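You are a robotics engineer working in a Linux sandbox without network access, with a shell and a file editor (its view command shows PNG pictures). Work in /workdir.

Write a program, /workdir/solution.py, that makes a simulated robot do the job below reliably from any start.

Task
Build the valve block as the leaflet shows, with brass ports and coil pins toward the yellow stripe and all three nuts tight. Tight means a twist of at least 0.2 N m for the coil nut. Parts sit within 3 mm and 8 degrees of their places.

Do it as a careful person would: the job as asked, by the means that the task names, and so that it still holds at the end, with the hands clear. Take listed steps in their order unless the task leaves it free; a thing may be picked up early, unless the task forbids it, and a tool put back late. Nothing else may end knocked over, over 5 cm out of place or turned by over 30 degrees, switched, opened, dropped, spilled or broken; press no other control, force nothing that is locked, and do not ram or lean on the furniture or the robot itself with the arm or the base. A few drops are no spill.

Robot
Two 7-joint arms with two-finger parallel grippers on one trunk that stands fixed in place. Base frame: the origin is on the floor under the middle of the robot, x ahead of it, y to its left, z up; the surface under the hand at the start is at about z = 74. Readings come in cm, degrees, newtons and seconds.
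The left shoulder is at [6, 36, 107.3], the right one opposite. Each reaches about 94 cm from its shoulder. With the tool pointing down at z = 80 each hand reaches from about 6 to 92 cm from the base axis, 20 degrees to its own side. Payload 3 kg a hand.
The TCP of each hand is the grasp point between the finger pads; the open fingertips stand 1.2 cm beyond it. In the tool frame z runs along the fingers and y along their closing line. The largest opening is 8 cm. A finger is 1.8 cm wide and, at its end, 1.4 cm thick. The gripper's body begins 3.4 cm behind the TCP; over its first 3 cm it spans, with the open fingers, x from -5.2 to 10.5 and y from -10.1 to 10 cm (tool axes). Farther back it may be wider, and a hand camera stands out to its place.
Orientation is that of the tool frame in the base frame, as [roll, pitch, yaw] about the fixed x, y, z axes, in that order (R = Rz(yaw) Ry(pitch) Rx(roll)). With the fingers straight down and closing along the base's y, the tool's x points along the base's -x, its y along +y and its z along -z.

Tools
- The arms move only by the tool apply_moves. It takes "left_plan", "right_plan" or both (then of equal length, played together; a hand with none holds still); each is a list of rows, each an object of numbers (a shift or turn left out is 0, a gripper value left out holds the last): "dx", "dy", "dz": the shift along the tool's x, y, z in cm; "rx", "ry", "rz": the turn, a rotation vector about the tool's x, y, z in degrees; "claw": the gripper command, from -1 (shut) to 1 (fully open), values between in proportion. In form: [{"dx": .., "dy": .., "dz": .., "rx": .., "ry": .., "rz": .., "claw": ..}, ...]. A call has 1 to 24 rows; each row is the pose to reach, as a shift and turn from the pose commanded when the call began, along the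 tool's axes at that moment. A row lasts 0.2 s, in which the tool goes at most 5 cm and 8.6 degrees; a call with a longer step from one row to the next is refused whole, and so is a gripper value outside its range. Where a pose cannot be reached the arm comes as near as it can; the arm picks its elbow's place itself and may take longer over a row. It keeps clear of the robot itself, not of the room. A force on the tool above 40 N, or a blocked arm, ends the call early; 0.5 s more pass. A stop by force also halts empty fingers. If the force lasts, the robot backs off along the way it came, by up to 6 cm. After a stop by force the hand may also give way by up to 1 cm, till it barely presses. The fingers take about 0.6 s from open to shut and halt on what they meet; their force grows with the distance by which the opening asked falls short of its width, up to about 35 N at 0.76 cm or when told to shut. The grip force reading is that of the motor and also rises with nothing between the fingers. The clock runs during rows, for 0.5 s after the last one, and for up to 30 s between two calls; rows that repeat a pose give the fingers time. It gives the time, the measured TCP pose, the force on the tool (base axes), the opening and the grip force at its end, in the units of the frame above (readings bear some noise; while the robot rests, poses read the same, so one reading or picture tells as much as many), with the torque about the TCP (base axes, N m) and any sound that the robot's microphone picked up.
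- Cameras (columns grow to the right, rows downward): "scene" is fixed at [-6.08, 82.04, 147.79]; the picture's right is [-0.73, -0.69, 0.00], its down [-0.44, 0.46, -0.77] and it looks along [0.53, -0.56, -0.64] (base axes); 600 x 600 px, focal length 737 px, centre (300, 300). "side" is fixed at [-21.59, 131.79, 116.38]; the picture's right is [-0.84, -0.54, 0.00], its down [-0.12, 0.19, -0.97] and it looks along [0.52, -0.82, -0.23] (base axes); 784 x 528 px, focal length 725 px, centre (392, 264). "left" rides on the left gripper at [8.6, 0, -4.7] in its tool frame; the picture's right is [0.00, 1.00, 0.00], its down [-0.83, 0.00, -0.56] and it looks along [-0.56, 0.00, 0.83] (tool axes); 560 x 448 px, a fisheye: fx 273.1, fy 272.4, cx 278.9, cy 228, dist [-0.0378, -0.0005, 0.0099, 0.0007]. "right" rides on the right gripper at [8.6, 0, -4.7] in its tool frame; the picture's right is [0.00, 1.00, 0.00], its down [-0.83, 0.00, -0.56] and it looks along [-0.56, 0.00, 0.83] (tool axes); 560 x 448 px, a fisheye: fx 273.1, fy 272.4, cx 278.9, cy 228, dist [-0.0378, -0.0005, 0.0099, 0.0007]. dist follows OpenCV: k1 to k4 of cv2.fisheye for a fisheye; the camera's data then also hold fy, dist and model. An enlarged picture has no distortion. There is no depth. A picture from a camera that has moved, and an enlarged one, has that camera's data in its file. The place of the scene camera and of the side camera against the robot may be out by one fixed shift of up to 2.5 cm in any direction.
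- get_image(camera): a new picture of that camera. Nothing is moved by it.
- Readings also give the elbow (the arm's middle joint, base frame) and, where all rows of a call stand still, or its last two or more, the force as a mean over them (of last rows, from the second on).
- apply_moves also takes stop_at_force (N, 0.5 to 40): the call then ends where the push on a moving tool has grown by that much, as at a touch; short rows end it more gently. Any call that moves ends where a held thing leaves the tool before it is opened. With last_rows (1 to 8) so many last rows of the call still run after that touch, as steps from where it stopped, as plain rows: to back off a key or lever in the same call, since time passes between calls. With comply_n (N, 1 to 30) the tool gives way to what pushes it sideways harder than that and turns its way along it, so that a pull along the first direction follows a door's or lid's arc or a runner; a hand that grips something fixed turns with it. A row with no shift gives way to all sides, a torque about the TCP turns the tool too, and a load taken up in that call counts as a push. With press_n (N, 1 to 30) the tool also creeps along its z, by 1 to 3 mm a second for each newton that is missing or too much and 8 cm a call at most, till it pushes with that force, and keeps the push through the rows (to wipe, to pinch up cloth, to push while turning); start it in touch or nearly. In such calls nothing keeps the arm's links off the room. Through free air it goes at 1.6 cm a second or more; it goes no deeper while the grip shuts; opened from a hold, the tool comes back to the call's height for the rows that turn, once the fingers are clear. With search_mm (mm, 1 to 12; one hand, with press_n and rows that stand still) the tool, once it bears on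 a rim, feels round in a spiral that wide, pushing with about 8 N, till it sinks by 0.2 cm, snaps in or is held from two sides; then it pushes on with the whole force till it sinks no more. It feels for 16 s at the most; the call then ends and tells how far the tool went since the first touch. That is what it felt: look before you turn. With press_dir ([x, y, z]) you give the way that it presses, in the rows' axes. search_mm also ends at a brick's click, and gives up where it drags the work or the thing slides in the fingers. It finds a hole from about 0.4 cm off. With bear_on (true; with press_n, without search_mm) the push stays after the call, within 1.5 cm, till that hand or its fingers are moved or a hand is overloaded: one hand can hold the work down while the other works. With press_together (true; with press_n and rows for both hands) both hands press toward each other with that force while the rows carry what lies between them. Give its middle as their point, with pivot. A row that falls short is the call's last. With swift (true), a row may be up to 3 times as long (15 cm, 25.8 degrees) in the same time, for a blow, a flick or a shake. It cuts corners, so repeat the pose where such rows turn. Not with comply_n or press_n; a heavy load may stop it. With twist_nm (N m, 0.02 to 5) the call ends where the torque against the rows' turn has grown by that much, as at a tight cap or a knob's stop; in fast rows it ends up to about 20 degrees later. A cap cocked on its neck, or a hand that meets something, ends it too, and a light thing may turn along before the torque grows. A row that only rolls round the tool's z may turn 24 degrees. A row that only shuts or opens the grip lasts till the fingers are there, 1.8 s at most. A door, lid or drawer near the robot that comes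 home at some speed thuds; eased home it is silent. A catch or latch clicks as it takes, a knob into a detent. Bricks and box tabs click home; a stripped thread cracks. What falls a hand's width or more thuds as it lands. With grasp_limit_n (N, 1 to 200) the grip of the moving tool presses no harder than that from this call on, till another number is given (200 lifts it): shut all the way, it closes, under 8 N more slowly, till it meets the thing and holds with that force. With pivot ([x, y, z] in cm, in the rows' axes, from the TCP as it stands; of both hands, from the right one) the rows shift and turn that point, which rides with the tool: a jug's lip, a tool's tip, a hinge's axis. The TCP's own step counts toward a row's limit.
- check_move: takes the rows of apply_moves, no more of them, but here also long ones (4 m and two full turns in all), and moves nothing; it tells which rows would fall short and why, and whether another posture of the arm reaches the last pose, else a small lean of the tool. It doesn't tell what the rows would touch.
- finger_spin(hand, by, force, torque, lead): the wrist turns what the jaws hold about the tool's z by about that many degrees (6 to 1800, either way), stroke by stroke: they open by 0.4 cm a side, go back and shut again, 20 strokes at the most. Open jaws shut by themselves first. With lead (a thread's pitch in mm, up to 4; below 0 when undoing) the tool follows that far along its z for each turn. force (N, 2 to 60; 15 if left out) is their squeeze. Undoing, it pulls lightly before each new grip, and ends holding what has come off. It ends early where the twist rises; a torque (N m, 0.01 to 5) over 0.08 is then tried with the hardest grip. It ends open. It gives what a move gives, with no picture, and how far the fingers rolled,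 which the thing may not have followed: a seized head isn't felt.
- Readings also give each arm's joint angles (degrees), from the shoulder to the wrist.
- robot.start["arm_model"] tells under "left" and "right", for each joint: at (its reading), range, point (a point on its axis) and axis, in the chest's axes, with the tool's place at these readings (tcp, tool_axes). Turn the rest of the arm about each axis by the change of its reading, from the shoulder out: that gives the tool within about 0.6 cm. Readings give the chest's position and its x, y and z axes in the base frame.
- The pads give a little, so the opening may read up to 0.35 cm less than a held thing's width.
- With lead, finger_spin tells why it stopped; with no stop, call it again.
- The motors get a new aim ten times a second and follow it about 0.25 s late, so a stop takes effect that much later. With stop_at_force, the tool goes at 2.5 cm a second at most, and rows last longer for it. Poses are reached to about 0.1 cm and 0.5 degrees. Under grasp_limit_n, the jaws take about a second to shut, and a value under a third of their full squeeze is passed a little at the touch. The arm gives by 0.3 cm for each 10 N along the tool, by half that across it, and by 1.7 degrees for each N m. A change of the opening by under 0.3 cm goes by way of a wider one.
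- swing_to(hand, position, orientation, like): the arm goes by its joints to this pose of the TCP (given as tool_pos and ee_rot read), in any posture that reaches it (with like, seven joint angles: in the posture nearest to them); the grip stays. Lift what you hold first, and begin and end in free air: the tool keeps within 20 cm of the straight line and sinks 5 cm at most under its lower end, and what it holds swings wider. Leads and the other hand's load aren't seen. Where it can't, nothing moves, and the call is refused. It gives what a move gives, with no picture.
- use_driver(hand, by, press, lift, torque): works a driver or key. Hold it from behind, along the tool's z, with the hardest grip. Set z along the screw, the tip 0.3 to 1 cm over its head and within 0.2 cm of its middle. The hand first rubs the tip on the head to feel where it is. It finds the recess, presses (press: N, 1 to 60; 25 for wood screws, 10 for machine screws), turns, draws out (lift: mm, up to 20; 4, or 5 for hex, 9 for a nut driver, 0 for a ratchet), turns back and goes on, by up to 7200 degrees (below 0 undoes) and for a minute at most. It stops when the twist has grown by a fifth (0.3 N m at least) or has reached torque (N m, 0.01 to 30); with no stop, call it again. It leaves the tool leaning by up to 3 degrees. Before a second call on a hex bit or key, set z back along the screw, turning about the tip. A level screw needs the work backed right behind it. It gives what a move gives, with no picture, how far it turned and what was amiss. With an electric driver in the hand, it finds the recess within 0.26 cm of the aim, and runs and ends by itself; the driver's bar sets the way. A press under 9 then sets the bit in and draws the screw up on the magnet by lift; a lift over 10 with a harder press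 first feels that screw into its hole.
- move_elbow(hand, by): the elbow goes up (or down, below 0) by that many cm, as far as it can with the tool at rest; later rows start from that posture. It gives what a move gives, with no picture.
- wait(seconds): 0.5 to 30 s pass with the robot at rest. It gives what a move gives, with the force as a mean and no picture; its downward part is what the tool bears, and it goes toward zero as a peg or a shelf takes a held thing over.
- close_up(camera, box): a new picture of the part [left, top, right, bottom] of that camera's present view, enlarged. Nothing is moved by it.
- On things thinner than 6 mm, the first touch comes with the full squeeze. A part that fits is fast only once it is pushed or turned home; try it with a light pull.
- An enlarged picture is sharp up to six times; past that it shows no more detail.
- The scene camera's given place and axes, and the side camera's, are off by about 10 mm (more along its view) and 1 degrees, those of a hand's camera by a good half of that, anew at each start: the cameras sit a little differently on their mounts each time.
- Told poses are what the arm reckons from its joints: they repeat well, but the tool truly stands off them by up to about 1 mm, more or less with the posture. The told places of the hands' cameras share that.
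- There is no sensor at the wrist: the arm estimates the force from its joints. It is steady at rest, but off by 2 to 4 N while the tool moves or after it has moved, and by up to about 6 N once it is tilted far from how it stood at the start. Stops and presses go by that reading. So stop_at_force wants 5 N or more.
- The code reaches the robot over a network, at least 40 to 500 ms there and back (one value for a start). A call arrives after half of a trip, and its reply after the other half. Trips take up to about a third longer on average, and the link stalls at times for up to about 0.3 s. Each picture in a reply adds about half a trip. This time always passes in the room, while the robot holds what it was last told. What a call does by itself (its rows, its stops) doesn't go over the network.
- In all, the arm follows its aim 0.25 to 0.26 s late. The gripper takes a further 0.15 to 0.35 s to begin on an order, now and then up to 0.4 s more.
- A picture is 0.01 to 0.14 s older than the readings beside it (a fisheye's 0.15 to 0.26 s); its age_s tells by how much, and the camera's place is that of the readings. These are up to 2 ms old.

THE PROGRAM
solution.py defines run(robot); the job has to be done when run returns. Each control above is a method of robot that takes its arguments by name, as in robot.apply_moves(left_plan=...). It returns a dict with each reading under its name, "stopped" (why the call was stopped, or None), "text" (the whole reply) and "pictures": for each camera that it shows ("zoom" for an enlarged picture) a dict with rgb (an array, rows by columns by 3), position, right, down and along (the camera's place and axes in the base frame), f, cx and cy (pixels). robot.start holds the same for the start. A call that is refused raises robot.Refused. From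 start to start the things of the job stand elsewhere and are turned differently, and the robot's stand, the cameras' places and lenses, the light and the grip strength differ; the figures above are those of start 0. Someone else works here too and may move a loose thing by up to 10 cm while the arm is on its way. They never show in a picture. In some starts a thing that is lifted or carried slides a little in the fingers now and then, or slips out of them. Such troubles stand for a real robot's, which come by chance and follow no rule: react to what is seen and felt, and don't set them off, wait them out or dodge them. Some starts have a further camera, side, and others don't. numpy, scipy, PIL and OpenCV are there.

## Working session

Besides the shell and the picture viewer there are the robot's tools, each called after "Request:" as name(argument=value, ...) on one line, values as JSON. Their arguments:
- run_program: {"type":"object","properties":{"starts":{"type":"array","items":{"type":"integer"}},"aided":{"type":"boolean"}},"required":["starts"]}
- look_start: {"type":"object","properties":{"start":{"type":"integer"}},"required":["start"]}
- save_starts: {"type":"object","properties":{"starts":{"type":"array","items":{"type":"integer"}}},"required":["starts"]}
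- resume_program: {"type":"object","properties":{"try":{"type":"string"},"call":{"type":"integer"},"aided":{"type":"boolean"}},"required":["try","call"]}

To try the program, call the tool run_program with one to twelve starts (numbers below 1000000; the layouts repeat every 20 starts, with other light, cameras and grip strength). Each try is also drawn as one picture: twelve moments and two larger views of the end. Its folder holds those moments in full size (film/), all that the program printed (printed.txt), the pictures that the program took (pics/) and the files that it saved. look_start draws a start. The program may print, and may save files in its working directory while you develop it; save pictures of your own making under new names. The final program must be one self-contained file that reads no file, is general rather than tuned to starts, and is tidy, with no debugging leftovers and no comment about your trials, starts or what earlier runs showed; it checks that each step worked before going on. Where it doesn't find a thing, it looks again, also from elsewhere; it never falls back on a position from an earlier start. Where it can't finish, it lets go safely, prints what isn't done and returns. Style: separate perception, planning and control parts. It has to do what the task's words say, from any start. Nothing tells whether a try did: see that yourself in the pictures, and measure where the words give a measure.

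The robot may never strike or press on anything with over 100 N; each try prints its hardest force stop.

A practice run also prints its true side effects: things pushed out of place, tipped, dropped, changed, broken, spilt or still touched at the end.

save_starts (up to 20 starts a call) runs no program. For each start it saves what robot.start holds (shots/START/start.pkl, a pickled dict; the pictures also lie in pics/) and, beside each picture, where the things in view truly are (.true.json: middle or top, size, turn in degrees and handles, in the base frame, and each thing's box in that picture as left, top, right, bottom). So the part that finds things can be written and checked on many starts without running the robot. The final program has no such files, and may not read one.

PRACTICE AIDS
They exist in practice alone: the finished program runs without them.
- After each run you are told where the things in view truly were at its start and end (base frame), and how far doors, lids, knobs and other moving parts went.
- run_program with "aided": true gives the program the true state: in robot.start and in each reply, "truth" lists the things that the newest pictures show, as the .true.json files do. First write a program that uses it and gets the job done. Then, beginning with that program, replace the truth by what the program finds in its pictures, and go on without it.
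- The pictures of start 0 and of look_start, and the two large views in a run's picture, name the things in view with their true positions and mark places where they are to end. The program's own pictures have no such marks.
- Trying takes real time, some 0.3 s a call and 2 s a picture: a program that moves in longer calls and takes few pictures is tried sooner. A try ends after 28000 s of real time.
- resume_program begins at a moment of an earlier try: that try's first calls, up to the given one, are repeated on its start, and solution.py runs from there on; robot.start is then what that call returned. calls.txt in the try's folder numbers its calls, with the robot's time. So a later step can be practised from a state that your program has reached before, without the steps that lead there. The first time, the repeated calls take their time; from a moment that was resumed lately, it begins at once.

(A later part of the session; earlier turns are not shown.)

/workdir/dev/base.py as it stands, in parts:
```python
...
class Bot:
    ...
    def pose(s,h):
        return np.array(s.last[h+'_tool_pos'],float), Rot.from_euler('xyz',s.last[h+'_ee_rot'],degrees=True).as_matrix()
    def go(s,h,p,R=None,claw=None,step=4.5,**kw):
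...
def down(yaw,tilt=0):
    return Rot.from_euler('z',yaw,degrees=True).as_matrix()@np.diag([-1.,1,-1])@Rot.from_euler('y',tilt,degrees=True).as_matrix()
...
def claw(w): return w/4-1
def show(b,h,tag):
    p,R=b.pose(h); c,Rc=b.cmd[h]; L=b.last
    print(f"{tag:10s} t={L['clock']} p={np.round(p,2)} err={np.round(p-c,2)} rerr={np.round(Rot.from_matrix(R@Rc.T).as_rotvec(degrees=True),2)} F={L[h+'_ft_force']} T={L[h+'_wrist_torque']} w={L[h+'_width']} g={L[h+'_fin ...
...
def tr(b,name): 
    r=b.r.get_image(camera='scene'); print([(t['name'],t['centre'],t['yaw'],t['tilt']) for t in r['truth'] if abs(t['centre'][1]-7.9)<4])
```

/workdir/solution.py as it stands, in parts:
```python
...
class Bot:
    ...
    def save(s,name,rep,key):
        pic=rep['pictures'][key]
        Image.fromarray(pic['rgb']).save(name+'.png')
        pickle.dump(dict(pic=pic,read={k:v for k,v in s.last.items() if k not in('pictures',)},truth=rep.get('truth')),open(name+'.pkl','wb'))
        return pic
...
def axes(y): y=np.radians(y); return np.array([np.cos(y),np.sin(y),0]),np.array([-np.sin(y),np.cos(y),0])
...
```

```bash
cd /workdir; d=$(ls -d runs/* | tail -1); echo $d; cut -c1-220 $d/printed.txt
```

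```text
runs/007_start0
135.1 [41.7, 6.53, 84.3] [179.7, 0.1, 94.0] [-1.6, 0.1, 5.6] [-0.07, -0.16, -0.07] 0.0 -39.2  []
136.9 [41.7, 6.46, 84.27] [179.9, -0.1, 63.0] [-0.8, 0.1, -0.6] [-0.05, -0.02, -0.04] 1.4 -68.3 stopped in row 5 (left hand): the force on the tool passed its limit at 40 N (the readings []
140.1 [41.66, 6.44, 84.3] [-179.8, 0.1, -116.3] [-0.7, -1.1, 0.2] [0.13, -0.03, -0.12] 3.59 103.2  []
       [('manifold', [46.6, 7.9, 78.5], -176.0)]
143.8 [41.73, 6.52, 84.31] [179.7, 0.2, 136.5] [-0.1, 1.6, -0.1] [-0.29, 0.07, -0.06] 0.16 1.7 stopped in row 9 (left hand): the force on the tool passed its limit at 40 N (the readings []
148.8 [41.7, 6.48, 84.34] [-179.9, -0.2, -50.7] [-1.1, 0.2, -0.4] [-0.1, 0.03, -0.04] 3.59 118.6  []
152.3 [41.73, 6.52, 84.27] [179.9, 0.1, 129.2] [-1.7, -0.3, 0.0] [-0.1, -0.15, -0.03] 0.0 -61.0  []
155.5 [41.7, 6.49, 84.28] [-179.8, 0.0, -50.4] [-0.5, 0.8, 0.7] [-0.17, -0.03, -0.02] 3.59 119.0  []
       [('manifold', [46.6, 7.9, 78.5], -177.0)]
159.6 [41.66, 6.46, 84.25] [179.8, 0.2, 129.1] [-2.1, -0.7, 3.7] [0.04, -0.16, -0.08] 0.0 -61.1  []
162.7 [41.76, 6.52, 84.18] [-179.7, 0.0, -50.3] [0.4, 0.9, 0.3] [-0.13, 0.02, 0.08] 3.59 119.1  []
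166.1 [41.63, 6.49, 84.25] [179.8, 0.1, 129.0] [0.1, -1.2, 5.8] [-0.11, 0.12, -0.05] 0.0 -61.2  []
169.6 [41.71, 6.52, 84.05] [-179.6, -0.3, -50.1] [-1.0, -0.7, -0.3] [-0.07, -0.08, -0.1] 3.59 119.1  []
       [('manifold', [46.7, 7.9, 78.5], -177.0)]
173.5 [41.74, 6.53, 83.95] [179.7, 0.1, 129.5] [-0.6, 0.0, 0.3] [0.01, -0.04, 0.06] 0.91 -60.9  []
176.8 [41.7, 6.57, 84.01] [-179.6, -0.3, -50.0] [-1.4, -0.6, 0.3] [0.04, -0.01, -0.12] 3.59 119.2  []
180.4 [41.74, 6.48, 83.93] [179.8, 0.3, 129.3] [-1.0, -1.4, 0.3] [0.04, 0.09, 0.0] 0.91 -61.1  []
183.5 [41.67, 6.53, 83.92] [-179.5, -0.1, -50.0] [-0.9, -0.3, 0.3] [-0.04, -0.03, -0.09] 3.59 119.4  []
       [('manifold', [46.7, 7.3, 78.5], 177.0)]
187.6 [41.72, 6.49, 83.86] [179.8, 0.4, 129.3] [0.1, -1.4, -1.3] [-0.02, 0.06, -0.02] 0.91 -61.3  []
190.8 [41.72, 6.51, 83.84] [-179.6, -0.2, -50.7] [-0.5, -1.1, -0.2] [0.0, -0.06, -0.07] 3.59 118.6  []
194.2 [41.76, 6.53, 83.81] [179.8, 0.3, 129.1] [2.1, 2.6, -0.6] [-0.13, 0.14, 0.06] 0.91 -61.5  []
197.3 [41.7, 6.53, 83.75] [-179.7, 0.0, -50.2] [-0.7, 0.1, -0.4] [-0.07, -0.08, -0.06] 3.59 119.1  []
       [('manifold', [46.8, 6.8, 78.5], 172.0)]
pressing
199.3 [41.68, 6.52, 83.76] [-179.7, 0.0, -50.7] [-0.4, 0.4, -0.2] [-0.08, -0.07, -0.02] 0.91 118.6  []
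200.5 [41.68, 6.52, 83.75] [-179.6, -0.1, -50.8] [-4.8, 2.2, 17.8] [-0.14, -0.01, -0.05] 0.91 118.5  []
202.2 [41.73, 6.48, 83.61] [-179.5, -0.4, -70.4] [-3.2, 1.8, 13.9] [-0.16, 0.08, -0.04] 0.91 98.6  []
203.9 [41.75, 6.44, 83.6] [-179.7, -0.2, -90.4] [-0.4, -0.1, 11.9] [-0.05, 0.02, 0.17] 0.91 78.7  []
205.6 [41.77, 6.47, 83.6] [-179.6, 0.0, -110.7] [-0.1, -0.1, 11.5] [-0.2, 0.05, -0.02] 0.91 58.4  []
207.2 [41.77, 6.46, 83.59] [-179.5, 0.1, -130.5] [-1.2, -1.6, 11.6] [-0.19, 0.1, -0.03] 0.94 38.6  []
208.8 [41.8, 6.47, 83.58] [-179.7, 0.5, -150.3] [-2.7, -0.8, 11.6] [-0.14, -0.05, 0.13] 0.91 18.9  []
210.5 [41.81, 6.46, 83.58] [-179.8, 0.3, -170.7] [-1.9, 0.4, 11.4] [-0.1, -0.07, 0.02] 0.91 -1.5  []
       [('manifold', [46.8, 6.8, 78.5], 172.0)]
212.1 [41.77, 6.48, 83.58] [-179.9, 0.2, -170.8] [1.4, -1.1, 0.1] [-0.11, -0.04, -0.02] 0.91 -1.6  []
214.8 [41.73, 6.52, 83.68] [-179.6, -0.4, -50.0] [-0.8, -1.0, 0.0] [-0.03, 0.04, -0.09] 3.61 119.1  []
216.3 [41.71, 6.51, 83.67] [-179.7, -0.4, -50.5] [-1.5, -2.1, -0.1] [0.04, 0.05, -0.08] 0.91 118.6  []
217.6 [41.71, 6.51, 83.67] [-179.6, -0.5, -50.6] [-5.4, -0.5, 17.6] [0.04, 0.2, -0.11] 0.91 118.5  []
219.2 [41.7, 6.45, 83.57] [-179.6, -0.2, -70.6] [-4.7, -1.6, 14.8] [-0.1, 0.03, 0.09] 0.94 98.5  []
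220.9 [41.66, 6.43, 83.57] [-179.6, -0.1, -90.6] [-4.5, -3.0, 15.3] [0.0, 0.06, 0.09] 0.91 78.6  []
222.6 [41.63, 6.44, 83.57] [-179.7, 0.0, -110.5] [-7.2, -1.7, 14.8] [0.11, 0.16, -0.03] 0.91 58.7  []
224.2 [41.68, 6.56, 83.59] [-179.5, 0.0, -130.4] [-4.7, 0.0, 15.7] [0.07, -0.02, -0.01] 0.94 38.5  []
226.0 [41.74, 6.57, 83.56] [-179.7, 0.4, -150.3] [-2.3, 2.2, 15.4] [-0.04, -0.01, 0.08] 0.91 18.8  []
227.7 [41.77, 6.55, 83.57] [-179.8, 0.7, -170.4] [-2.5, 1.3, 16.2] [-0.08, 0.03, -0.05] 0.91 -1.3  []
       [('manifold', [46.7, 6.8, 78.5], 172.0)]
229.2 [41.75, 6.53, 83.57] [-179.9, 0.6, -170.5] [1.7, 0.3, 1.4] [-0.11, -0.03, -0.03] 0.91 -1.3  []
231.9 [41.73, 6.52, 83.7] [-179.7, -0.3, -50.2] [-1.7, 0.2, -0.2] [-0.19, -0.07, -0.16] 3.61 118.9  []
233.3 [41.71, 6.52, 83.68] [-179.8, -0.3, -50.7] [-1.1, 0.8, -0.5] [-0.23, 0.02, -0.23] 0.91 118.3  []
234.6 [41.71, 6.52, 83.68] [-179.7, -0.4, -50.7] [-4.4, 1.6, 17.9] [-0.14, 0.12, -0.22] 0.91 118.4  []
236.4 [41.73, 6.43, 83.58] [-179.6, -0.2, -70.6] [-1.5, -0.8, 14.9] [-0.13, 0.06, 0.05] 0.94 98.6  []
238.1 [41.69, 6.45, 83.57] [-179.6, -0.2, -90.3] [-7.3, 0.3, 14.7] [-0.12, 0.02, 0.11] 0.91 78.7  []
239.7 [41.65, 6.48, 83.45] [-179.7, 0.1, -110.7] [-6.8, -0.5, 11.8] [-0.04, 0.07, -0.11] 0.91 58.5  []
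241.4 [41.67, 6.47, 83.42] [180.0, 0.1, -130.1] [-7.5, -0.9, 12.2] [-0.08, 0.03, 0.17] 0.94 39.1  []
243.1 [41.66, 6.51, 83.42] [180.0, 0.0, -150.1] [-5.9, -0.8, 13.6] [0.05, 0.14, 0.25] 0.94 19.0  []
244.7 [41.65, 6.54, 83.41] [-180.0, 0.1, -170.2] [-4.7, 1.2, 13.3] [-0.05, 0.01, 0.1] 0.91 -1.2  []
       [('manifold', [46.8, 6.8, 78.5], 171.0)]
247.1 [41.7, 6.47, 83.55] [179.9, -0.2, -170.3] [-1.4, 0.9, -2.8] [-0.13, 0.11, 0.0] 0.91 -1.1  []
250.3 [41.7, 6.51, 83.56] [-179.7, -0.1, -50.5] [-1.3, -0.4, 0.0] [-0.04, 0.0, 0.02] 3.61 118.7  []
252.0 [41.72, 6.51, 83.58] [-179.7, -0.2, -50.5] [-0.4, -1.1, 0.1] [0.01, 0.04, 0.0] 0.91 118.6  []
253.2 [41.71, 6.51, 83.58] [-179.7, -0.2, -50.5] [-4.7, 0.0, 17.5] [0.07, 0.09, -0.02] 0.91 118.6  []
254.9 [41.75, 6.46, 83.57] [-179.7, -0.3, -70.6] [-2.7, -0.9, 17.7] [0.0, -0.14, 0.03] 0.94 98.4  []
256.7 [41.75, 6.49, 83.47] [-179.7, -0.1, -90.5] [-0.7, -1.0, 13.2] [0.06, 0.07, 0.1] 0.94 78.5  []
258.3 [41.73, 6.41, 83.43] [-179.7, 0.1, -110.6] [0.0, -1.7, 12.8] [-0.08, 0.17, 0.0] 0.91 58.5  []
259.8 [41.68, 6.38, 83.43] [179.8, 0.0, -116.5] [-2.5, -0.2, 0.2] [-0.01, -0.15, 0.08] 0.91 52.7 stopped in row 3 (left hand): the force on the tool passed its limit at 40 N (the readings []
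261.4 [41.64, 6.4, 83.41] [180.0, 0.0, -136.7] [-1.0, -1.1, 0.6] [0.02, 0.14, -0.09] 0.94 32.5  []
263.0 [41.67, 6.4, 83.41] [-180.0, -0.1, -156.6] [0.3, -0.2, -0.8] [0.01, 0.27, -0.01] 0.94 12.6  []
       [('manifold', [46.8, 6.7, 78.5], 171.0)]
264.6 [41.65, 6.43, 83.76] [179.8, -0.5, -156.6] [0.0, 0.5, -8.3] [-0.04, 0.41, -0.09] 0.94 12.7  []
267.8 [41.7, 6.43, 84.02] [-179.9, 0.0, -50.5] [-0.4, 0.1, -0.4] [-0.12, 0.07, 0.03] 3.64 118.7  []
```

```bash
cd /workdir; cat dev/base.py > solution.py; cat >> solution.py <<'E'
def tq(b):
    r=b.r.get_image(camera='scene'); print('      ',[(t['name'][-8:],t['centre'],t['yaw']) for t in r['truth'] if t['name']=='valve manifold' or t['centre'][2]>82 and t['name']=='coil nut'])
def run(robot):
    b=Bot(robot); h='left'; tr(b,'')
    def rows(L,**kw):
        b.last=robot.apply_moves(left_plan=L,**kw); L=b.last
        print(L['clock'],L['left_tool_pos'],L['left_ee_rot'],L['left_ft_force'],L['left_wrist_torque'],L['left_width'],L['left_joint angles'][6],(L['stopped'] or '')[:90],[ (k,v) for k,v in L.items() if 'sound' in k or 'heard' in k] or '')
    g=np.array([50.81,-11.99,74.06+1.5])
    for k in range(3):
        b.go(h,g+3*Z,claw=claw(4.2)); b.go(h,g,step=.5); show(b,h,'at')
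        b.go(h,g,claw=-1); show(b,h,'shut')
        b.go(h,g*[1,1,0]+88*Z,step=2); show(b,h,'lift')
        if b.last['left_width']>2: break
    t=np.array([41.81,6.55,76.868+1.5])
    b.go(h,t+9.6*Z,down(30))
    c=np.zeros(3)
    for z in (8,7,6.5):
        b.go(h,t+z*Z+c,step=.5); show(b,h,'hover'); c-=.6*(b.pose(h)[0]-(t+z*Z))
    if b.last['left_width']<2: return
    b.go(h,t+6.1*Z+c,step=.1); show(b,h,'on')
    op=claw(3.6)
    for s in range(9):
        rows([dict(claw=-1)]+[dict(dz=.075)]+[dict(dz=.075,rz=22.5*i) for i in range(1,9)]+[dict(dz=.075,rz=180)])
        if b.last['left_width']<2: return
        rows([dict(claw=op)]+[dict(rz=-22.5*i) for i in range(1,9)])
        if s%2==0: tq(b)
    print('pressing')
    for s in range(4):
        rows([dict(claw=-1)])
        rows([dict(dz=.35),dict(dz=.7)])
        for k in range(6):
            rows([dict(rz=5*i) for i in range(1,5)])
            if s in(1,2): tq(b)
        tq(b)
        rows([dict(dz=-.65)])
        rows([dict(claw=op)]+[dict(rz=-20*i) for i in range(1,7)])
E
```

```text
(no output)
```

Request:
resume_program(try="004_start0", call=78, aided=true)

```text
start 0: the program ran to its end; ended at 143 s after 17 calls; force stops 0; side effects: none; picture: runs/008_start0/film.png
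truly, at the start (base frame, cm): valve manifold middle [46.7, 7.9, 78.5], turned -176.0 degrees; seal plate middle [45.9, 47.8, 75.6], turned -105.0 degrees; valve body middle [54.1, 37.5, 75.2], turned 178.0 degrees; solenoid coil middle [55.1, 21.7, 75.4], turned -62.0 degrees; seal plate middle [44.3, 41.8, 75.6], turned -105.0 degrees; valve body middle [43.5, 62.4, 75.2], turned 20.0 degrees; solenoid coil middle [65.1, -7.8, 75.4], turned -173.0 degrees; seal plate middle [42.7, 35.8, 75.6], turned -105.0 degrees; valve body middle [33.9, 23.6, 75.2], turned 142.0 degrees; solenoid coil middle [37.9, -7.9, 75.4], turned -131.0 degrees; coil nut middle [50.7, -11.9, 74.7], turned -179.0 degrees; coil nut middle [60.3, -25.1, 74.7], turned -169.0 degrees; coil nut middle [59.5, -18.7, 74.7], turned -62.0 degrees; leaflet middle [75.5, 18.6, 87.3], turned -86.0 degrees; seal rest middle [44.3, 41.8, 74.7], turned -105.0 degrees
truly, at the end (base frame, cm): valve manifold middle [46.6, 7.9, 78.5], turned -176.0 degrees; seal plate middle [45.9, 47.8, 75.6], turned -105.0 degrees; valve body middle [54.1, 37.5, 75.2], turned 178.0 degrees; solenoid coil middle [41.8, 7.1, 80.8], turned -177.0 degrees; seal plate middle [41.8, 7.5, 77.0], turned -176.0 degrees; valve body middle [43.5, 62.4, 75.2], turned 20.0 degrees; solenoid coil middle [65.1, -7.8, 75.4], turned -173.0 degrees; seal plate middle [42.7, 35.8, 75.6], turned -105.0 degrees; valve body middle [41.7, 8.0, 78.4], turned -176.0 degrees; solenoid coil middle [37.9, -7.9, 75.4], turned -131.0 degrees; coil nut middle [51.0, -17.0, 74.7], turned -174.0 degrees; coil nut middle [60.3, -25.1, 74.7], turned -169.0 degrees; coil nut middle [59.5, -18.7, 74.7], turned -62.0 degrees; leaflet middle [75.5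, 18.6, 87.3], turned -86.0 degrees; seal rest middle [44.3, 41.8, 74.7], turned -105.0 degrees
[('valve manifold', [46.6, 7.9, 78.5], -176.0, 0), ('solenoid coil', [41.8, 7.1, 80.8], -177.0, 0), ('seal plate', [41.8, 7.5, 77.0], -176.0, 0), ('valve body', [41.7, 8.0, 78.4], -176.0, 0)]
at         t=118.1 p=[ 50.81 -12.01  75.62] err=[ 0.   -0.02  0.06] rerr=[-0.  -0.  -0.1] F=[0.0, -0.7, -0.4] T=[-0.05, 0.06, 0.05] w=4.16 g=0.1  
shut       t=120.0 p=[ 50.81 -11.99  75.62] err=[0.   0.   0.06] rerr=[-0.   0.1  0. ] F=[-0.5, -0.6, -1.0] T=[-0.07, 0.0, 0.05] w=2.52 g=34.8  
lift       t=122.2 p=[ 50.84 -12.03  85.97] err=[0. 0. 0.] rerr=[0. 0. 0.] F=[0.3, -0.4, 0.4] T=[0.03, 0.08, -0.11] w=0.0 g=26.2 stopped in row 7 (left hand): the held thing left the tool; the comman 
at         t=125.7 p=[ 50.79 -12.06  75.43] err=[-0.02 -0.07 -0.13] rerr=[-0.1 -0.2 -0. ] F=[-0.5, 0.1, 0.7] T=[-0.11, -0.04, 0.08] w=4.19 g=0.1  
shut       t=127.2 p=[ 50.79 -12.05  75.45] err=[-0.02 -0.06 -0.11] rerr=[-0.1 -0.2 -0. ] F=[-0.1, -0.5, 0.6] T=[-0.04, 0.0, 0.06] w=0.0 g=23.2  
lift       t=129.4 p=[ 50.77 -11.98  87.9 ] err=[-0.04  0.01 -0.1 ] rerr=[-0.2 -0.2 -0. ] F=[-0.2, 0.2, -1.5] T=[-0.01, 0.03, -0.04] w=0.0 g=22.9  
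at         t=133.0 p=[ 50.78 -11.97  75.49] err=[-0.03  0.02 -0.07] rerr=[-0.1 -0.1 -0. ] F=[-1.1, -0.5, 0.2] T=[-0.07, -0.14, -0.05] w=4.16 g=0.0  
shut       t=134.4 p=[ 50.78 -11.96  75.47] err=[-0.03  0.03 -0.09] rerr=[-0.1 -0.1 -0. ] F=[-0.5, -0.3, -0.7] T=[-0.06, -0.05, -0.06] w=0.0 g=24.1  
lift       t=136.6 p=[ 50.76 -12.01  87.9 ] err=[-0.05 -0.02 -0.1 ] rerr=[-0.1 -0.1 -0. ] F=[-0.5, -0.2, -0.6] T=[0.04, 0.05, -0.04] w=0.0 g=23.9  
hover      t=140.2 p=[41.78  6.49 86.29] err=[-0.03 -0.06 -0.08] rerr=[ 0.05 -0.09 -0.1 ] F=[-0.1, -0.6, -0.4] T=[0.06, 0.01, -0.06] w=0.0 g=24.1  
hover      t=141.4 p=[41.8   6.56 85.32] err=[-0.03 -0.03 -0.09] rerr=[ 0.05 -0.09 -0.1 ] F=[-0.7, 0.3, -0.6] T=[-0.02, 0.02, 0.04] w=0.0 g=24.0  
hover      t=142.5 p=[41.78  6.54 84.78] err=[-0.05 -0.04 -0.16] rerr=[ 0.05 -0.09 -0.1 ] F=[-0.1, -1.4, 0.4] T=[0.06, 0.05, 0.05] w=0.0 g=24.1
```

```bash
cd /workdir; d=$(ls -d runs/* | tail -1); echo $d; cut -c1-220 $d/printed.txt | head -66
```

```text
runs/008_start0
[('valve manifold', [46.6, 7.9, 78.5], -176.0, 0), ('solenoid coil', [41.8, 7.1, 80.8], -177.0, 0), ('seal plate', [41.8, 7.5, 77.0], -176.0, 0), ('valve body', [41.7, 8.0, 78.4], -176.0, 0)]
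at         t=118.1 p=[ 50.81 -12.01  75.62] err=[ 0.   -0.02  0.06] rerr=[-0.  -0.  -0.1] F=[0.0, -0.7, -0.4] T=[-0.05, 0.06, 0.05] w=4.16 g=0.1  
shut       t=120.0 p=[ 50.81 -11.99  75.62] err=[0.   0.   0.06] rerr=[-0.   0.1  0. ] F=[-0.5, -0.6, -1.0] T=[-0.07, 0.0, 0.05] w=2.52 g=34.8  
lift       t=122.2 p=[ 50.84 -12.03  85.97] err=[0. 0. 0.] rerr=[0. 0. 0.] F=[0.3, -0.4, 0.4] T=[0.03, 0.08, -0.11] w=0.0 g=26.2 stopped in row 7 (left hand): the held thing left the tool; the comman 
at         t=125.7 p=[ 50.79 -12.06  75.43] err=[-0.02 -0.07 -0.13] rerr=[-0.1 -0.2 -0. ] F=[-0.5, 0.1, 0.7] T=[-0.11, -0.04, 0.08] w=4.19 g=0.1  
shut       t=127.2 p=[ 50.79 -12.05  75.45] err=[-0.02 -0.06 -0.11] rerr=[-0.1 -0.2 -0. ] F=[-0.1, -0.5, 0.6] T=[-0.04, 0.0, 0.06] w=0.0 g=23.2  
lift       t=129.4 p=[ 50.77 -11.98  87.9 ] err=[-0.04  0.01 -0.1 ] rerr=[-0.2 -0.2 -0. ] F=[-0.2, 0.2, -1.5] T=[-0.01, 0.03, -0.04] w=0.0 g=22.9  
at         t=133.0 p=[ 50.78 -11.97  75.49] err=[-0.03  0.02 -0.07] rerr=[-0.1 -0.1 -0. ] F=[-1.1, -0.5, 0.2] T=[-0.07, -0.14, -0.05] w=4.16 g=0.0  
shut       t=134.4 p=[ 50.78 -11.96  75.47] err=[-0.03  0.03 -0.09] rerr=[-0.1 -0.1 -0. ] F=[-0.5, -0.3, -0.7] T=[-0.06, -0.05, -0.06] w=0.0 g=24.1  
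lift       t=136.6 p=[ 50.76 -12.01  87.9 ] err=[-0.05 -0.02 -0.1 ] rerr=[-0.1 -0.1 -0. ] F=[-0.5, -0.2, -0.6] T=[0.04, 0.05, -0.04] w=0.0 g=23.9  
hover      t=140.2 p=[41.78  6.49 86.29] err=[-0.03 -0.06 -0.08] rerr=[ 0.05 -0.09 -0.1 ] F=[-0.1, -0.6, -0.4] T=[0.06, 0.01, -0.06] w=0.0 g=24.1  
hover      t=141.4 p=[41.8   6.56 85.32] err=[-0.03 -0.03 -0.09] rerr=[ 0.05 -0.09 -0.1 ] F=[-0.7, 0.3, -0.6] T=[-0.02, 0.02, 0.04] w=0.0 g=24.0  
hover      t=142.5 p=[41.78  6.54 84.78] err=[-0.05 -0.04 -0.16] rerr=[ 0.05 -0.09 -0.1 ] F=[-0.1, -1.4, 0.4] T=[0.06, 0.05, 0.05] w=0.0 g=24.1  
```

```bash
cd /workdir; python3 - <<'E'
s=open('solution.py').read()
s=s.replace("        if b.last['left_width']>2: break\n","""        if b.last['left_width']>2: break
        r=robot.get_image(camera='left'); t=min([t for t in r['truth'] if t['name']=='coil nut'],key=lambda t:np.linalg.norm(t['centre']-g)); print(t); g[:2]=t['centre'][:2]
""")
open('solution.py','w').write(s)
E
```

```text
(no output)
```

Request:
resume_program(try="004_start0", call=78, aided=true)

```text
start 0: the program ran to its end; ended at 269 s after 89 calls; force stops 0; side effects: none; picture: runs/009_start0/film.png
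truly, at the start (base frame, cm): valve manifold middle [46.7, 7.9, 78.5], turned -176.0 degrees; seal plate middle [45.9, 47.8, 75.6], turned -105.0 degrees; valve body middle [54.1, 37.5, 75.2], turned 178.0 degrees; solenoid coil middle [55.1, 21.7, 75.4], turned -62.0 degrees; seal plate middle [44.3, 41.8, 75.6], turned -105.0 degrees; valve body middle [43.5, 62.4, 75.2], turned 20.0 degrees; solenoid coil middle [65.1, -7.8, 75.4], turned -173.0 degrees; seal plate middle [42.7, 35.8, 75.6], turned -105.0 degrees; valve body middle [33.9, 23.6, 75.2], turned 142.0 degrees; solenoid coil middle [37.9, -7.9, 75.4], turned -131.0 degrees; coil nut middle [50.7, -11.9, 74.7], turned -179.0 degrees; coil nut middle [60.3, -25.1, 74.7], turned -169.0 degrees; coil nut middle [59.5, -18.7, 74.7], turned -62.0 degrees; leaflet middle [75.5, 18.6, 87.3], turned -86.0 degrees; seal rest middle [44.3, 41.8, 74.7], turned -105.0 degrees
truly, at the end (base frame, cm): valve manifold middle [38.6, 3.0, 78.5], turned 39.0 degrees; seal plate middle [45.9, 47.8, 75.6], turned -105.0 degrees; valve body middle [54.1, 37.5, 75.2], turned 178.0 degrees; solenoid coil middle [42.2, 6.3, 80.8], turned 36.0 degrees; seal plate middle [42.4, 6.0, 77.0], turned 38.0 degrees; valve body middle [43.5, 62.4, 75.2], turned 20.0 degrees; solenoid coil middle [65.1, -7.8, 75.4], turned -173.0 degrees; seal plate middle [42.7, 35.8, 75.6], turned -105.0 degrees; valve body middle [42.7, 5.7, 78.4], turned 37.0 degrees; solenoid coil middle [36.6, -9.0, 75.4], turned -117.0 degrees; coil nut middle [41.8, 6.8, 82.9], turned -15.0 degrees; coil nut middle [60.3, -25.1, 74.7], turned -169.0 degrees; coil nut middle [59.5, -18.7, 74.7], turned -62.0 degrees; leaflet middle [75.5, 18.6, 87.3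], turned -86.0 degrees; seal rest middle [44.3, 41.8, 74.7], turned -105.0 degrees
 17.1] [-0.01, 0.15, 0.0] 2.47 70.9  
234.4 [41.93, 6.43, 83.43] [-180.0, 0.1, -169.3] [-0.5, -2.4, 11.3] [0.01, 0.22, 0.25] 2.52 53.8  
       [('manifold', [46.8, 7.4, 78.5], 179.0), ('coil nut', [41.8, 6.4, 82.9], 156.0)]
236.6 [41.9, 6.39, 83.43] [180.0, 0.1, 170.4] [-1.6, -0.4, 11.0] [-0.17, 0.19, 0.39] 2.52 35.1  
       [('manifold', [46.8, 5.7, 78.5], 161.0), ('coil nut', [41.8, 6.4, 82.9], 137.0)]
238.9 [41.92, 6.38, 83.43] [180.0, 0.2, 150.6] [-2.1, -2.0, 11.1] [-0.01, 0.02, 0.21] 2.52 16.7  
       [('manifold', [46.4, 4.3, 78.5], 144.0), ('coil nut', [41.9, 6.4, 82.9], 120.0)]
241.1 [41.89, 6.48, 83.43] [179.9, 0.3, 130.6] [-2.8, -1.2, 11.2] [-0.02, 0.01, 0.25] 2.52 -1.9  
       [('manifold', [45.8, 3.3, 78.5], 129.0), ('coil nut', [41.9, 6.5, 82.9], 104.0)]
243.4 [41.89, 6.46, 83.43] [179.9, 0.1, 110.3] [-2.4, -0.5, 13.3] [0.19, 0.25, 0.28] 2.47 -20.7  
       [('manifold', [45.6, 3.1, 78.5], 126.0), ('coil nut', [41.9, 6.4, 82.9], 95.0)]
245.6 [41.86, 6.42, 83.43] [179.9, 0.2, 90.4] [-2.0, -1.8, 12.6] [0.15, 0.25, 0.29] 2.47 -39.1  
       [('manifold', [44.3, 2.0, 78.5], 107.0), ('coil nut', [41.8, 6.4, 82.9], 76.0)]
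       [('manifold', [44.3, 2.0, 78.5], 107.0), ('coil nut', [41.8, 6.4, 82.9], 76.0)]
247.8 [41.8, 6.51, 83.44] [179.9, 0.1, 89.9] [-9.3, 6.4, 23.5] [-0.06, 0.13, 0.05] 2.47 -39.5  
251.3 [41.85, 6.57, 83.54] [-179.7, -0.1, -149.9] [-0.4, -0.8, -1.2] [-0.02, 0.04, -0.04] 3.56 71.8  
253.0 [41.83, 6.56, 83.57] [-179.8, -0.1, -150.4] [-0.5, -1.2, -1.0] [0.05, -0.1, 0.04] 2.47 71.4  
254.3 [41.83, 6.56, 83.57] [-179.8, -0.1, -150.3] [-5.7, 3.3, 17.5] [0.08, 0.21, -0.05] 2.47 71.4  
256.0 [41.9, 6.51, 83.42] [-179.7, 0.0, -169.8] [-4.7, 2.8, 13.4] [-0.13, 0.0, 0.09] 2.5 53.4  
257.8 [41.9, 6.49, 83.42] [-179.9, 0.2, 170.5] [-1.6, -1.9, 10.7] [0.56, 0.01, 0.33] 2.52 35.6  
259.5 [41.91, 6.46, 83.43] [-179.9, 0.4, 150.2] [-1.6, -1.2, 12.0] [0.06, 0.14, 0.22] 2.52 16.8  
261.2 [41.91, 6.49, 83.43] [180.0, 0.4, 130.6] [-2.1, 0.8, 11.3] [-0.03, 0.1, 0.24] 2.52 -1.5  
262.9 [41.87, 6.47, 83.43] [179.9, 0.2, 110.2] [-2.6, 2.2, 13.2] [0.02, 0.34, 0.25] 2.52 -20.2  
264.6 [41.91, 6.51, 83.43] [179.9, 0.1, 90.4] [-1.2, 1.9, 13.7] [0.05, 0.07, 0.3] 2.47 -38.4  
       [('manifold', [38.7, 2.9, 78.5], 39.0), ('coil nut', [41.9, 6.8, 82.9], -14.0)]
266.2 [41.8, 6.58, 83.44] [179.9, 0.2, 89.9] [1.6, -1.6, -0.2] [0.03, -0.03, 0.08] 2.47 -38.9  
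268.7 [41.84, 6.57, 83.51] [-179.7, -0.3, -149.9] [-1.2, 0.0, -0.8] [-0.07, -0.04, -0.01] 3.56 72.0
```

```bash
cd /workdir; d=$(ls -d runs/* | tail -1); echo $d; cut -c1-220 $d/printed.txt | head -66
```

```text
runs/009_start0
[('valve manifold', [46.6, 7.9, 78.5], -176.0, 0), ('solenoid coil', [41.8, 7.1, 80.8], -177.0, 0), ('seal plate', [41.8, 7.5, 77.0], -176.0, 0), ('valve body', [41.7, 8.0, 78.4], -176.0, 0)]
at         t=118.1 p=[ 50.81 -12.01  75.62] err=[ 0.   -0.02  0.06] rerr=[-0.  -0.  -0.1] F=[0.0, -0.7, -0.4] T=[-0.05, 0.06, 0.05] w=4.16 g=0.1  
shut       t=120.0 p=[ 50.81 -11.99  75.62] err=[0.   0.   0.06] rerr=[-0.   0.1  0. ] F=[-0.5, -0.6, -1.0] T=[-0.07, 0.0, 0.05] w=2.52 g=34.8  
lift       t=122.2 p=[ 50.79 -11.97  88.01] err=[-0.02  0.02  0.01] rerr=[0.1 0.1 0. ] F=[-1.6, -0.4, -1.2] T=[0.1, -0.16, -0.03] w=2.52 g=35.2  
hover      t=125.8 p=[41.94  6.57 86.36] err=[ 0.13  0.02 -0.01] rerr=[-0.22 -0.01 -0.3 ] F=[-0.6, 0.1, 0.2] T=[-0.1, -0.06, 0.05] w=2.52 g=34.7  
hover      t=127.0 p=[41.85  6.58 85.36] err=[ 0.12  0.04 -0.01] rerr=[-0.22 -0.01 -0.3 ] F=[-0.6, -0.6, -0.5] T=[-0.1, -0.01, -0.02] w=2.52 g=35.0  
hover      t=128.1 p=[41.77  6.6  84.8 ] err=[ 0.06  0.08 -0.08] rerr=[-0.22 -0.01 -0.3 ] F=[-1.5, 0.7, -0.3] T=[-0.21, -0.12, 0.02] w=2.52 g=34.7  
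on         t=129.8 p=[41.8   6.58 84.53] err=[0.07 0.09 0.01] rerr=[-0.14  0.04 -0.3 ] F=[-3.0, 2.1, 4.0] T=[-0.02, 0.08, 0.07] w=2.52 g=34.6  
132.9 [41.73, 6.5, 84.46] [179.9, 0.2, 29.4] [-5.8, 1.3, 3.7] [0.07, -0.02, -0.02] 2.52 -101.7  
136.2 [41.84, 6.58, 84.39] [-179.8, -0.2, -149.8] [-0.7, 0.3, -1.7] [-0.15, -0.08, -0.06] 3.61 69.8  
       [('manifold', [46.6, 7.9, 78.5], -176.0), ('coil nut', [41.8, 6.5, 83.6], 30.0)]
140.1 [41.76, 6.5, 84.3] [-179.9, 0.2, 29.5] [-3.3, -0.1, 0.2] [-0.01, 0.01, -0.17] 2.52 -100.5  
143.2 [41.84, 6.51, 84.3] [180.0, -0.2, -149.7] [-0.9, -0.4, 0.5] [-0.1, 0.07, -0.03] 3.64 70.4  
146.6 [41.78, 6.53, 84.22] [-180.0, 0.1, 29.7] [-1.1, -0.4, -0.9] [0.03, -0.14, 0.06] 2.52 -100.6  
149.7 [41.81, 6.49, 84.24] [-179.8, -0.2, -149.9] [-0.1, -0.7, -0.2] [-0.06, 0.02, -0.18] 3.64 69.8  
       [('manifold', [46.6, 7.9, 78.5], -176.0), ('coil nut', [41.8, 6.5, 83.5], 29.0)]
153.7 [41.79, 6.5, 84.17] [180.0, 0.1, 29.8] [-1.2, -0.7, -0.6] [0.04, -0.18, -0.07] 2.52 -99.6  
156.8 [41.88, 6.55, 84.18] [-179.8, -0.1, -149.7] [-0.8, -0.3, -0.1] [-0.03, -0.05, -0.02] 3.64 70.3  
160.2 [41.76, 6.5, 84.12] [179.9, 0.4, 29.4] [-3.3, -1.6, 0.8] [-0.02, -0.06, 0.0] 2.52 -101.1  
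163.1 [41.85, 6.48, 84.1] [-179.7, 0.0, -149.8] [-1.6, 0.1, 0.6] [-0.18, -0.11, -0.04] 3.61 70.0  
       [('manifold', [46.6, 7.8, 78.5], -177.0), ('coil nut', [41.8, 6.5, 83.3], 29.0)]
167.2 [41.76, 6.49, 84.01] [-179.9, 0.3, 29.7] [0.0, -1.6, -0.3] [0.06, 0.17, -0.05] 2.52 -99.5  
170.3 [41.74, 6.52, 84.02] [-179.6, -0.2, -149.7] [-2.1, -0.7, 0.1] [0.02, -0.22, 0.02] 3.64 70.1  
173.8 [41.75, 6.54, 83.89] [-180.0, 0.3, 29.7] [-1.2, 0.1, 0.6] [-0.08, -0.19, -0.11] 2.52 -100.0  
176.7 [41.85, 6.51, 83.89] [-180.0, -0.3, -149.9] [-1.2, -0.5, 0.6] [0.06, 0.05, -0.11] 3.64 69.4  
       [('manifold', [46.6, 7.8, 78.5], -177.0), ('coil nut', [41.8, 6.5, 83.2], 29.0)]
180.8 [41.75, 6.53, 83.82] [-179.9, 0.1, 29.4] [-4.7, -0.8, 1.0] [-0.02, 0.03, -0.07] 2.52 -99.0  
183.9 [41.84, 6.54, 83.87] [-179.9, -0.3, -149.7] [-1.1, -0.2, -1.2] [-0.06, -0.07, -0.23] 3.64 69.9  
187.4 [41.79, 6.53, 83.74] [180.0, 0.2, 29.9] [-0.1, -0.6, 0.5] [-0.03, 0.05, 0.03] 2.52 -99.5  
190.4 [41.86, 6.52, 83.8] [180.0, -0.1, -149.8] [-0.7, -0.4, -0.5] [-0.12, -0.05, -0.03] 3.64 69.8  
       [('manifold', [46.6, 7.8, 78.5], -177.0), ('coil nut', [41.8, 6.5, 83.0], 28.0)]
pressing
192.3 [41.83, 6.55, 83.79] [180.0, -0.1, -150.3] [-2.1, -0.3, -0.6] [0.0, -0.11, 0.0] 2.52 69.3  
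193.6 [41.84, 6.54, 83.79] [-179.9, -0.1, -150.3] [-7.1, 4.2, 17.9] [0.0, -0.08, -0.01] 2.52 69.3  
195.2 [41.85, 6.52, 83.77] [-179.8, 0.1, -170.0] [-5.5, 4.3, 17.3] [0.01, 0.19, -0.15] 2.52 51.0  
196.9 [41.85, 6.49, 83.73] [-179.7, 0.1, 169.9] [-5.7, 4.3, 17.3] [0.07, 0.06, -0.01] 2.52 32.0  
198.8 [41.86, 6.46, 83.7] [-179.8, 0.3, 150.0] [-4.5, 3.7, 15.7] [-0.06, -0.06, 0.07] 2.52 13.6  
200.4 [41.85, 6.45, 83.68] [180.0, 0.5, 129.8] [-2.9, 2.7, 13.5] [-0.13, 0.04, 0.07] 2.52 -5.0  
202.1 [41.83, 6.45, 83.65] [179.9, 0.4, 109.7] [-3.1, 2.3, 14.0] [-0.06, 0.19, -0.01] 2.52 -23.7  
203.7 [41.82, 6.44, 83.64] [179.9, 0.4, 89.7] [-6.5, -1.1, 14.5] [0.2, -0.04, 0.06] 2.52 -42.3  
       [('manifold', [46.6, 7.8, 78.5], -177.0), ('coil nut', [41.8, 6.5, 83.0], -92.0)]
205.3 [41.81, 6.48, 83.64] [179.9, 0.4, 89.7] [-2.3, -3.3, 1.0] [0.06, -0.14, 0.05] 2.52 -42.4  
208.0 [41.87, 6.53, 83.69] [-179.9, -0.2, -149.8] [-0.1, -1.3, -0.2] [0.05, 0.07, 0.01] 3.64 70.3  
209.4 [41.86, 6.52, 83.74] [-179.9, -0.2, -150.3] [-1.6, -0.5, -0.7] [0.0, -0.01, 0.0] 2.52 70.0  
210.7 [41.86, 6.52, 83.73] [-179.8, -0.1, -150.2] [-7.3, 5.0, 17.6] [-0.01, 0.01, 0.01] 2.52 70.0  
212.4 [41.87, 6.5, 83.72] [-179.7, 0.0, -170.1] [-6.3, 3.7, 16.8] [0.03, -0.01, 0.03] 2.52 51.6  
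       [('manifold', [46.7, 7.8, 78.5], -177.0), ('coil nut', [41.8, 6.5, 83.0], -112.0)]
214.6 [41.88, 6.48, 83.7] [-179.8, 0.5, 169.9] [-4.7, 1.5, 15.0] [0.08, -0.05, -0.05] 2.52 33.5  
       [('manifold', [46.7, 7.8, 78.5], -177.0), ('coil nut', [41.8, 6.5, 83.0], -132.0)]
217.0 [41.88, 6.45, 83.65] [-179.8, 0.4, 149.7] [-4.2, 1.4, 17.3] [0.05, 0.13, 0.02] 2.52 14.3  
       [('manifold', [46.7, 7.8, 78.5], -177.0), ('coil nut', [41.8, 6.5, 82.9], -152.0)]
219.4 [41.88, 6.43, 83.63] [-180.0, 0.4, 129.9] [-2.7, 1.2, 14.1] [0.03, 0.09, 0.08] 2.52 -3.9  
       [('manifold', [46.7, 7.8, 78.5], -177.0), ('coil nut', [41.8, 6.5, 82.9], -172.0)]
221.5 [41.87, 6.37, 83.51] [179.9, 0.4, 110.0] [-2.6, -0.6, 12.5] [-0.02, 0.05, 0.07] 2.52 -22.2  
       [('manifold', [46.7, 7.8, 78.5], -177.0), ('coil nut', [41.8, 6.5, 82.9], 176.0)]
223.7 [41.86, 6.37, 83.44] [179.9, 0.2, 90.0] [-3.4, -2.2, 9.3] [0.0, 0.12, 0.09] 2.47 -40.5  
       [('manifold', [46.7, 7.8, 78.5], -177.0), ('coil nut', [41.8, 6.5, 82.9], 163.0)]
       [('manifold', [46.7, 7.8, 78.5], -177.0), ('coil nut', [41.8, 6.5, 82.9], 162.0)]
226.6 [41.8, 6.56, 83.57] [-179.7, 0.2, 89.8] [-0.8, -1.2, -3.2] [-0.03, 0.14, -0.06] 2.47 -41.6  
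230.0 [41.86, 6.55, 83.66] [-179.9, -0.3, -150.1] [-0.8, -1.0, 0.4] [0.02, 0.07, 0.05] 3.56 70.9  
231.5 [41.85, 6.55, 83.66] [-179.9, -0.3, -150.2] [0.0, -1.3, 0.9] [0.17, 0.28, -0.03] 2.47 70.9  
232.7 [41.85, 6.54, 83.66] [-179.9, -0.2, -150.2] [-6.0, 3.9, 17.1] [-0.01, 0.15, 0.0] 2.47 70.9  
234.4 [41.93, 6.43, 83.43] [-180.0, 0.1, -169.3] [-0.5, -2.4, 11.3] [0.01, 0.22, 0.25] 2.52 53.8  
       [('manifold', [46.8, 7.4, 78.5], 179.0), ('coil nut', [41.8, 6.4, 82.9], 156.0)]
236.6 [41.9, 6.39, 83.43] [180.0, 0.1, 170.4] [-1.6, -0.4, 11.0] [-0.17, 0.19, 0.39] 2.52 35.1  
       [('manifold', [46.8, 5.7, 78.5], 161.0), ('coil nut', [41.8, 6.4, 82.9], 137.0)]
```

```bash
cd /workdir; python3 - <<'E'
s=open('solution.py').read()
s=s[:s.index("    print('pressing')")].replace("range(9):\n        rows([dict(claw=-1)]+","range(10):\n        rows([dict(claw=-1)]+").replace("        if s%2==0: tq(b)\n","")
s+='''    print('HOLD')
    rows([dict(rz=20*i) for i in range(1,5)])
    ax,ay=axes(-176.6); post=np.array([41.8,6.53,76.8]); P=post-12.5*ax+(2.2+1.6)*ay
    b.go('right',P+10*Z+2*ay,down(93.4,-22),claw=-1); show(b,'right','over')
    b.go('right',P+1*ay,step=1,stop_at_force=8); show(b,'right','down')
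    b.go('right',P,step=.3); show(b,'right','in'); tq(b)
    print(robot.check_move(left_plan=[dict(rz=15*i) for i in range(1,14)])['text'])
    for d in (4,6,8,10): print(d,robot.check_move(right_plan=[dict(dy=d)])['text'],robot.check_move(right_plan=[dict(dy=-d)])['text'])
    for s in range(3):
        rows([dict(claw=-1)])
        for k in range(8):
            rows([dict(rz=5*i) for i in range(1,3)])
            if s<2 and k%2: tq(b)
        tq(b)
        rows([dict(claw=op)]+[dict(rz=-20*i) for i in range(1,5)])
    b.last=robot.finger_spin(hand=h,by=60,lead=1.5,torque=0.25); print(b.last['text'][-330:]); tq(b)
    b.last=robot.finger_spin(hand=h,by=60,lead=1.5,torque=0.6); print(b.last['text'][-330:]); tq(b)
    print('UNDO')
    rows([dict(claw=-1)])
    for k in range(6):
        rows([dict(rz=-2.5*i) for i in range(1,3)])
    tq(b)
    rows([dict(claw=op),dict(dz=-4),dict(dz=-8)]); b.cmd[h]=b.pose(h)
    b.go('right',P+10*Z+2*ay); b.go('right',[45,-30,100],down(0),claw=1)
    b.go(h,[45,15,105],down(-125,-55)); b.save('room0',robot.get_image(camera=h),h)
    b.go(h,[58,5,110],down(-125,-55)); b.save('room1',robot.get_image(camera=h),h)
'''
open('solution.py','w').write(s)
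E
```

```text
(no output)
```

Request:
resume_program(try="004_start0", call=78, aided=true)

```text
start 0: the program ran to its end; ended at 285 s after 104 calls; force stops 0; side effects: none; picture: runs/010_start0/film.png
truly, at the start (base frame, cm): valve manifold middle [46.7, 7.9, 78.5], turned -176.0 degrees; seal plate middle [45.9, 47.8, 75.6], turned -105.0 degrees; valve body middle [54.1, 37.5, 75.2], turned 178.0 degrees; solenoid coil middle [55.1, 21.7, 75.4], turned -62.0 degrees; seal plate middle [44.3, 41.8, 75.6], turned -105.0 degrees; valve body middle [43.5, 62.4, 75.2], turned 20.0 degrees; solenoid coil middle [65.1, -7.8, 75.4], turned -173.0 degrees; seal plate middle [42.7, 35.8, 75.6], turned -105.0 degrees; valve body middle [33.9, 23.6, 75.2], turned 142.0 degrees; solenoid coil middle [37.9, -7.9, 75.4], turned -131.0 degrees; coil nut middle [50.7, -11.9, 74.7], turned -179.0 degrees; coil nut middle [60.3, -25.1, 74.7], turned -169.0 degrees; coil nut middle [59.5, -18.7, 74.7], turned -62.0 degrees; leaflet middle [75.5, 18.6, 87.3], turned -86.0 degrees; seal rest middle [44.3, 41.8, 74.7], turned -105.0 degrees
truly, at the end (base frame, cm): valve manifold middle [46.4, 7.9, 78.5], turned -180.0 degrees; seal plate middle [45.9, 47.8, 75.6], turned -105.0 degrees; valve body middle [54.1, 37.5, 75.2], turned 178.0 degrees; solenoid coil middle [41.5, 7.5, 80.8], turned 179.0 degrees; seal plate middle [41.5, 7.9, 77.0], turned 180.0 degrees; valve body middle [43.5, 62.4, 75.2], turned 20.0 degrees; solenoid coil middle [65.1, -7.8, 75.4], turned -173.0 degrees; seal plate middle [42.7, 35.8, 75.6], turned -105.0 degrees; valve body middle [41.5, 8.3, 78.4], turned 180.0 degrees; solenoid coil middle [37.9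, -7.9, 75.4], turned -131.0 degrees; coil nut middle [41.5, 6.9, 82.9], turned 162.0 degrees; coil nut middle [60.3, -25.1, 74.7], turned -169.0 degrees; coil nut middle [59.5, -18.7, 74.7], turned -62.0 degrees; leaflet middle [75.5, 18.6, 87.3], turned -86.0 degrees; seal rest middle [44.3, 41.8, 74.7], turned -105.0 degrees
, -0.04, 0.4] 2.47 -20.8  
249.4 [41.82, 6.51, 83.73] [180.0, 0.2, 103.9] [-1.9, 0.1, 2.5] [-0.06, 0.13, 0.25] 2.52 -30.1  
250.7 [41.72, 6.46, 83.74] [180.0, 0.0, 93.5] [-4.2, -2.4, 3.9] [0.13, 0.11, 0.06] 2.5 -39.5  
251.9 [41.67, 6.48, 83.74] [180.0, -0.1, 84.3] [-5.3, 0.7, 4.3] [-0.16, -0.01, 0.23] 2.44 -47.9  
253.3 [41.67, 6.49, 83.74] [-179.9, 0.0, 83.9] [-6.1, -0.5, 3.3] [0.03, -0.15, 0.23] 2.44 -48.7  
254.3 [41.67, 6.49, 83.74] [-179.9, 0.0, 83.7] [-4.6, 0.0, 4.3] [0.06, 0.06, 0.23] 2.44 -48.7  
       [('manifold', [46.6, 8.1, 78.5], 179.0), ('coil nut', [41.7, 7.1, 82.9], 161.0)]
257.5 [41.83, 6.51, 83.64] [-179.8, 0.1, 131.7] [-0.5, -1.7, -1.1] [0.24, 0.08, -0.03] 3.64 -4.2 stopped in row 5 (left hand): the arm was blocked (arm near the other arm); the commanded  

right_width: 0.0
right_finger_force: 25.1
right_joint angles: [2.3, 46.6, 33.0, 116.0, -12.0, 14.1, -57.6]
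right_elbow: [33.51, -30.4, 123.98]
chest position: [-0.0, 0.01, 107.29]
chest axes: [[1.0, 0.0, 0.0], [0.0, 1.0, 0.0], [0.0, 0.0, 1.0]]
stops so far: 1
fingers rolled: 0.0
strokes: 0
stopped: the wrist has no room to roll
       [('manifold', [46.4, 7.9, 78.5], -180.0), ('coil nut', [41.5, 6.9, 82.9], 162.0)]

right_width: 0.0
right_finger_force: 25.7
right_joint angles: [2.3, 46.6, 33.0, 116.1, -12.0, 14.1, -57.6]
right_elbow: [33.51, -30.4, 123.98]
chest position: [-0.0, 0.01, 107.29]
chest axes: [[1.0, 0.0, 0.0], [0.0, 1.0, 0.0], [0.0, 0.0, 1.0]]
stops so far: 1
fingers rolled: 0.0
strokes: 0
stopped: the wrist has no room to roll
       [('manifold', [46.4, 7.9, 78.5], -180.0), ('coil nut', [41.5, 6.9, 82.9], 162.0)]
UNDO
265.2 [41.86, 6.52, 83.64] [179.8, 0.0, 131.7] [0.4, 0.0, 0.8] [0.09, 0.28, -0.02] 2.52 -3.4  
266.5 [41.86, 6.52, 83.64] [179.7, 0.0, 132.1] [1.3, 0.3, 0.3] [-0.06, 0.31, -0.27] 2.52 -2.8  
267.8 [41.86, 6.52, 83.64] [179.8, 0.0, 132.3] [0.8, -0.2, -0.5] [0.09, 0.05, -0.03] 2.52 -2.7  
269.0 [41.86, 6.52, 83.64] [179.8, 0.0, 132.3] [-0.4, -0.1, -1.1] [-0.09, 0.13, -0.21] 2.52 -2.7  
270.2 [41.86, 6.52, 83.64] [179.8, 0.0, 132.4] [0.0, 0.9, -0.7] [-0.13, 0.27, 0.0] 2.52 -2.7  
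271.6 [41.86, 6.52, 83.64] [179.8, 0.0, 132.4] [-0.9, -0.2, -0.1] [0.14, -0.04, -0.03] 2.52 -2.7  
272.9 [41.86, 6.52, 83.64] [179.8, 0.0, 132.4] [-1.6, -1.0, 0.9] [0.01, -0.12, -0.09] 2.52 -2.7  
       [('manifold', [46.4, 7.9, 78.5], -180.0), ('coil nut', [41.5, 6.9, 82.9], 162.0)]
275.0 [41.83, 6.46, 85.81] [179.8, 0.1, 132.4] [-0.8, 0.1, -0.4] [-0.13, -0.07, -0.09] 3.64 -4.2
```

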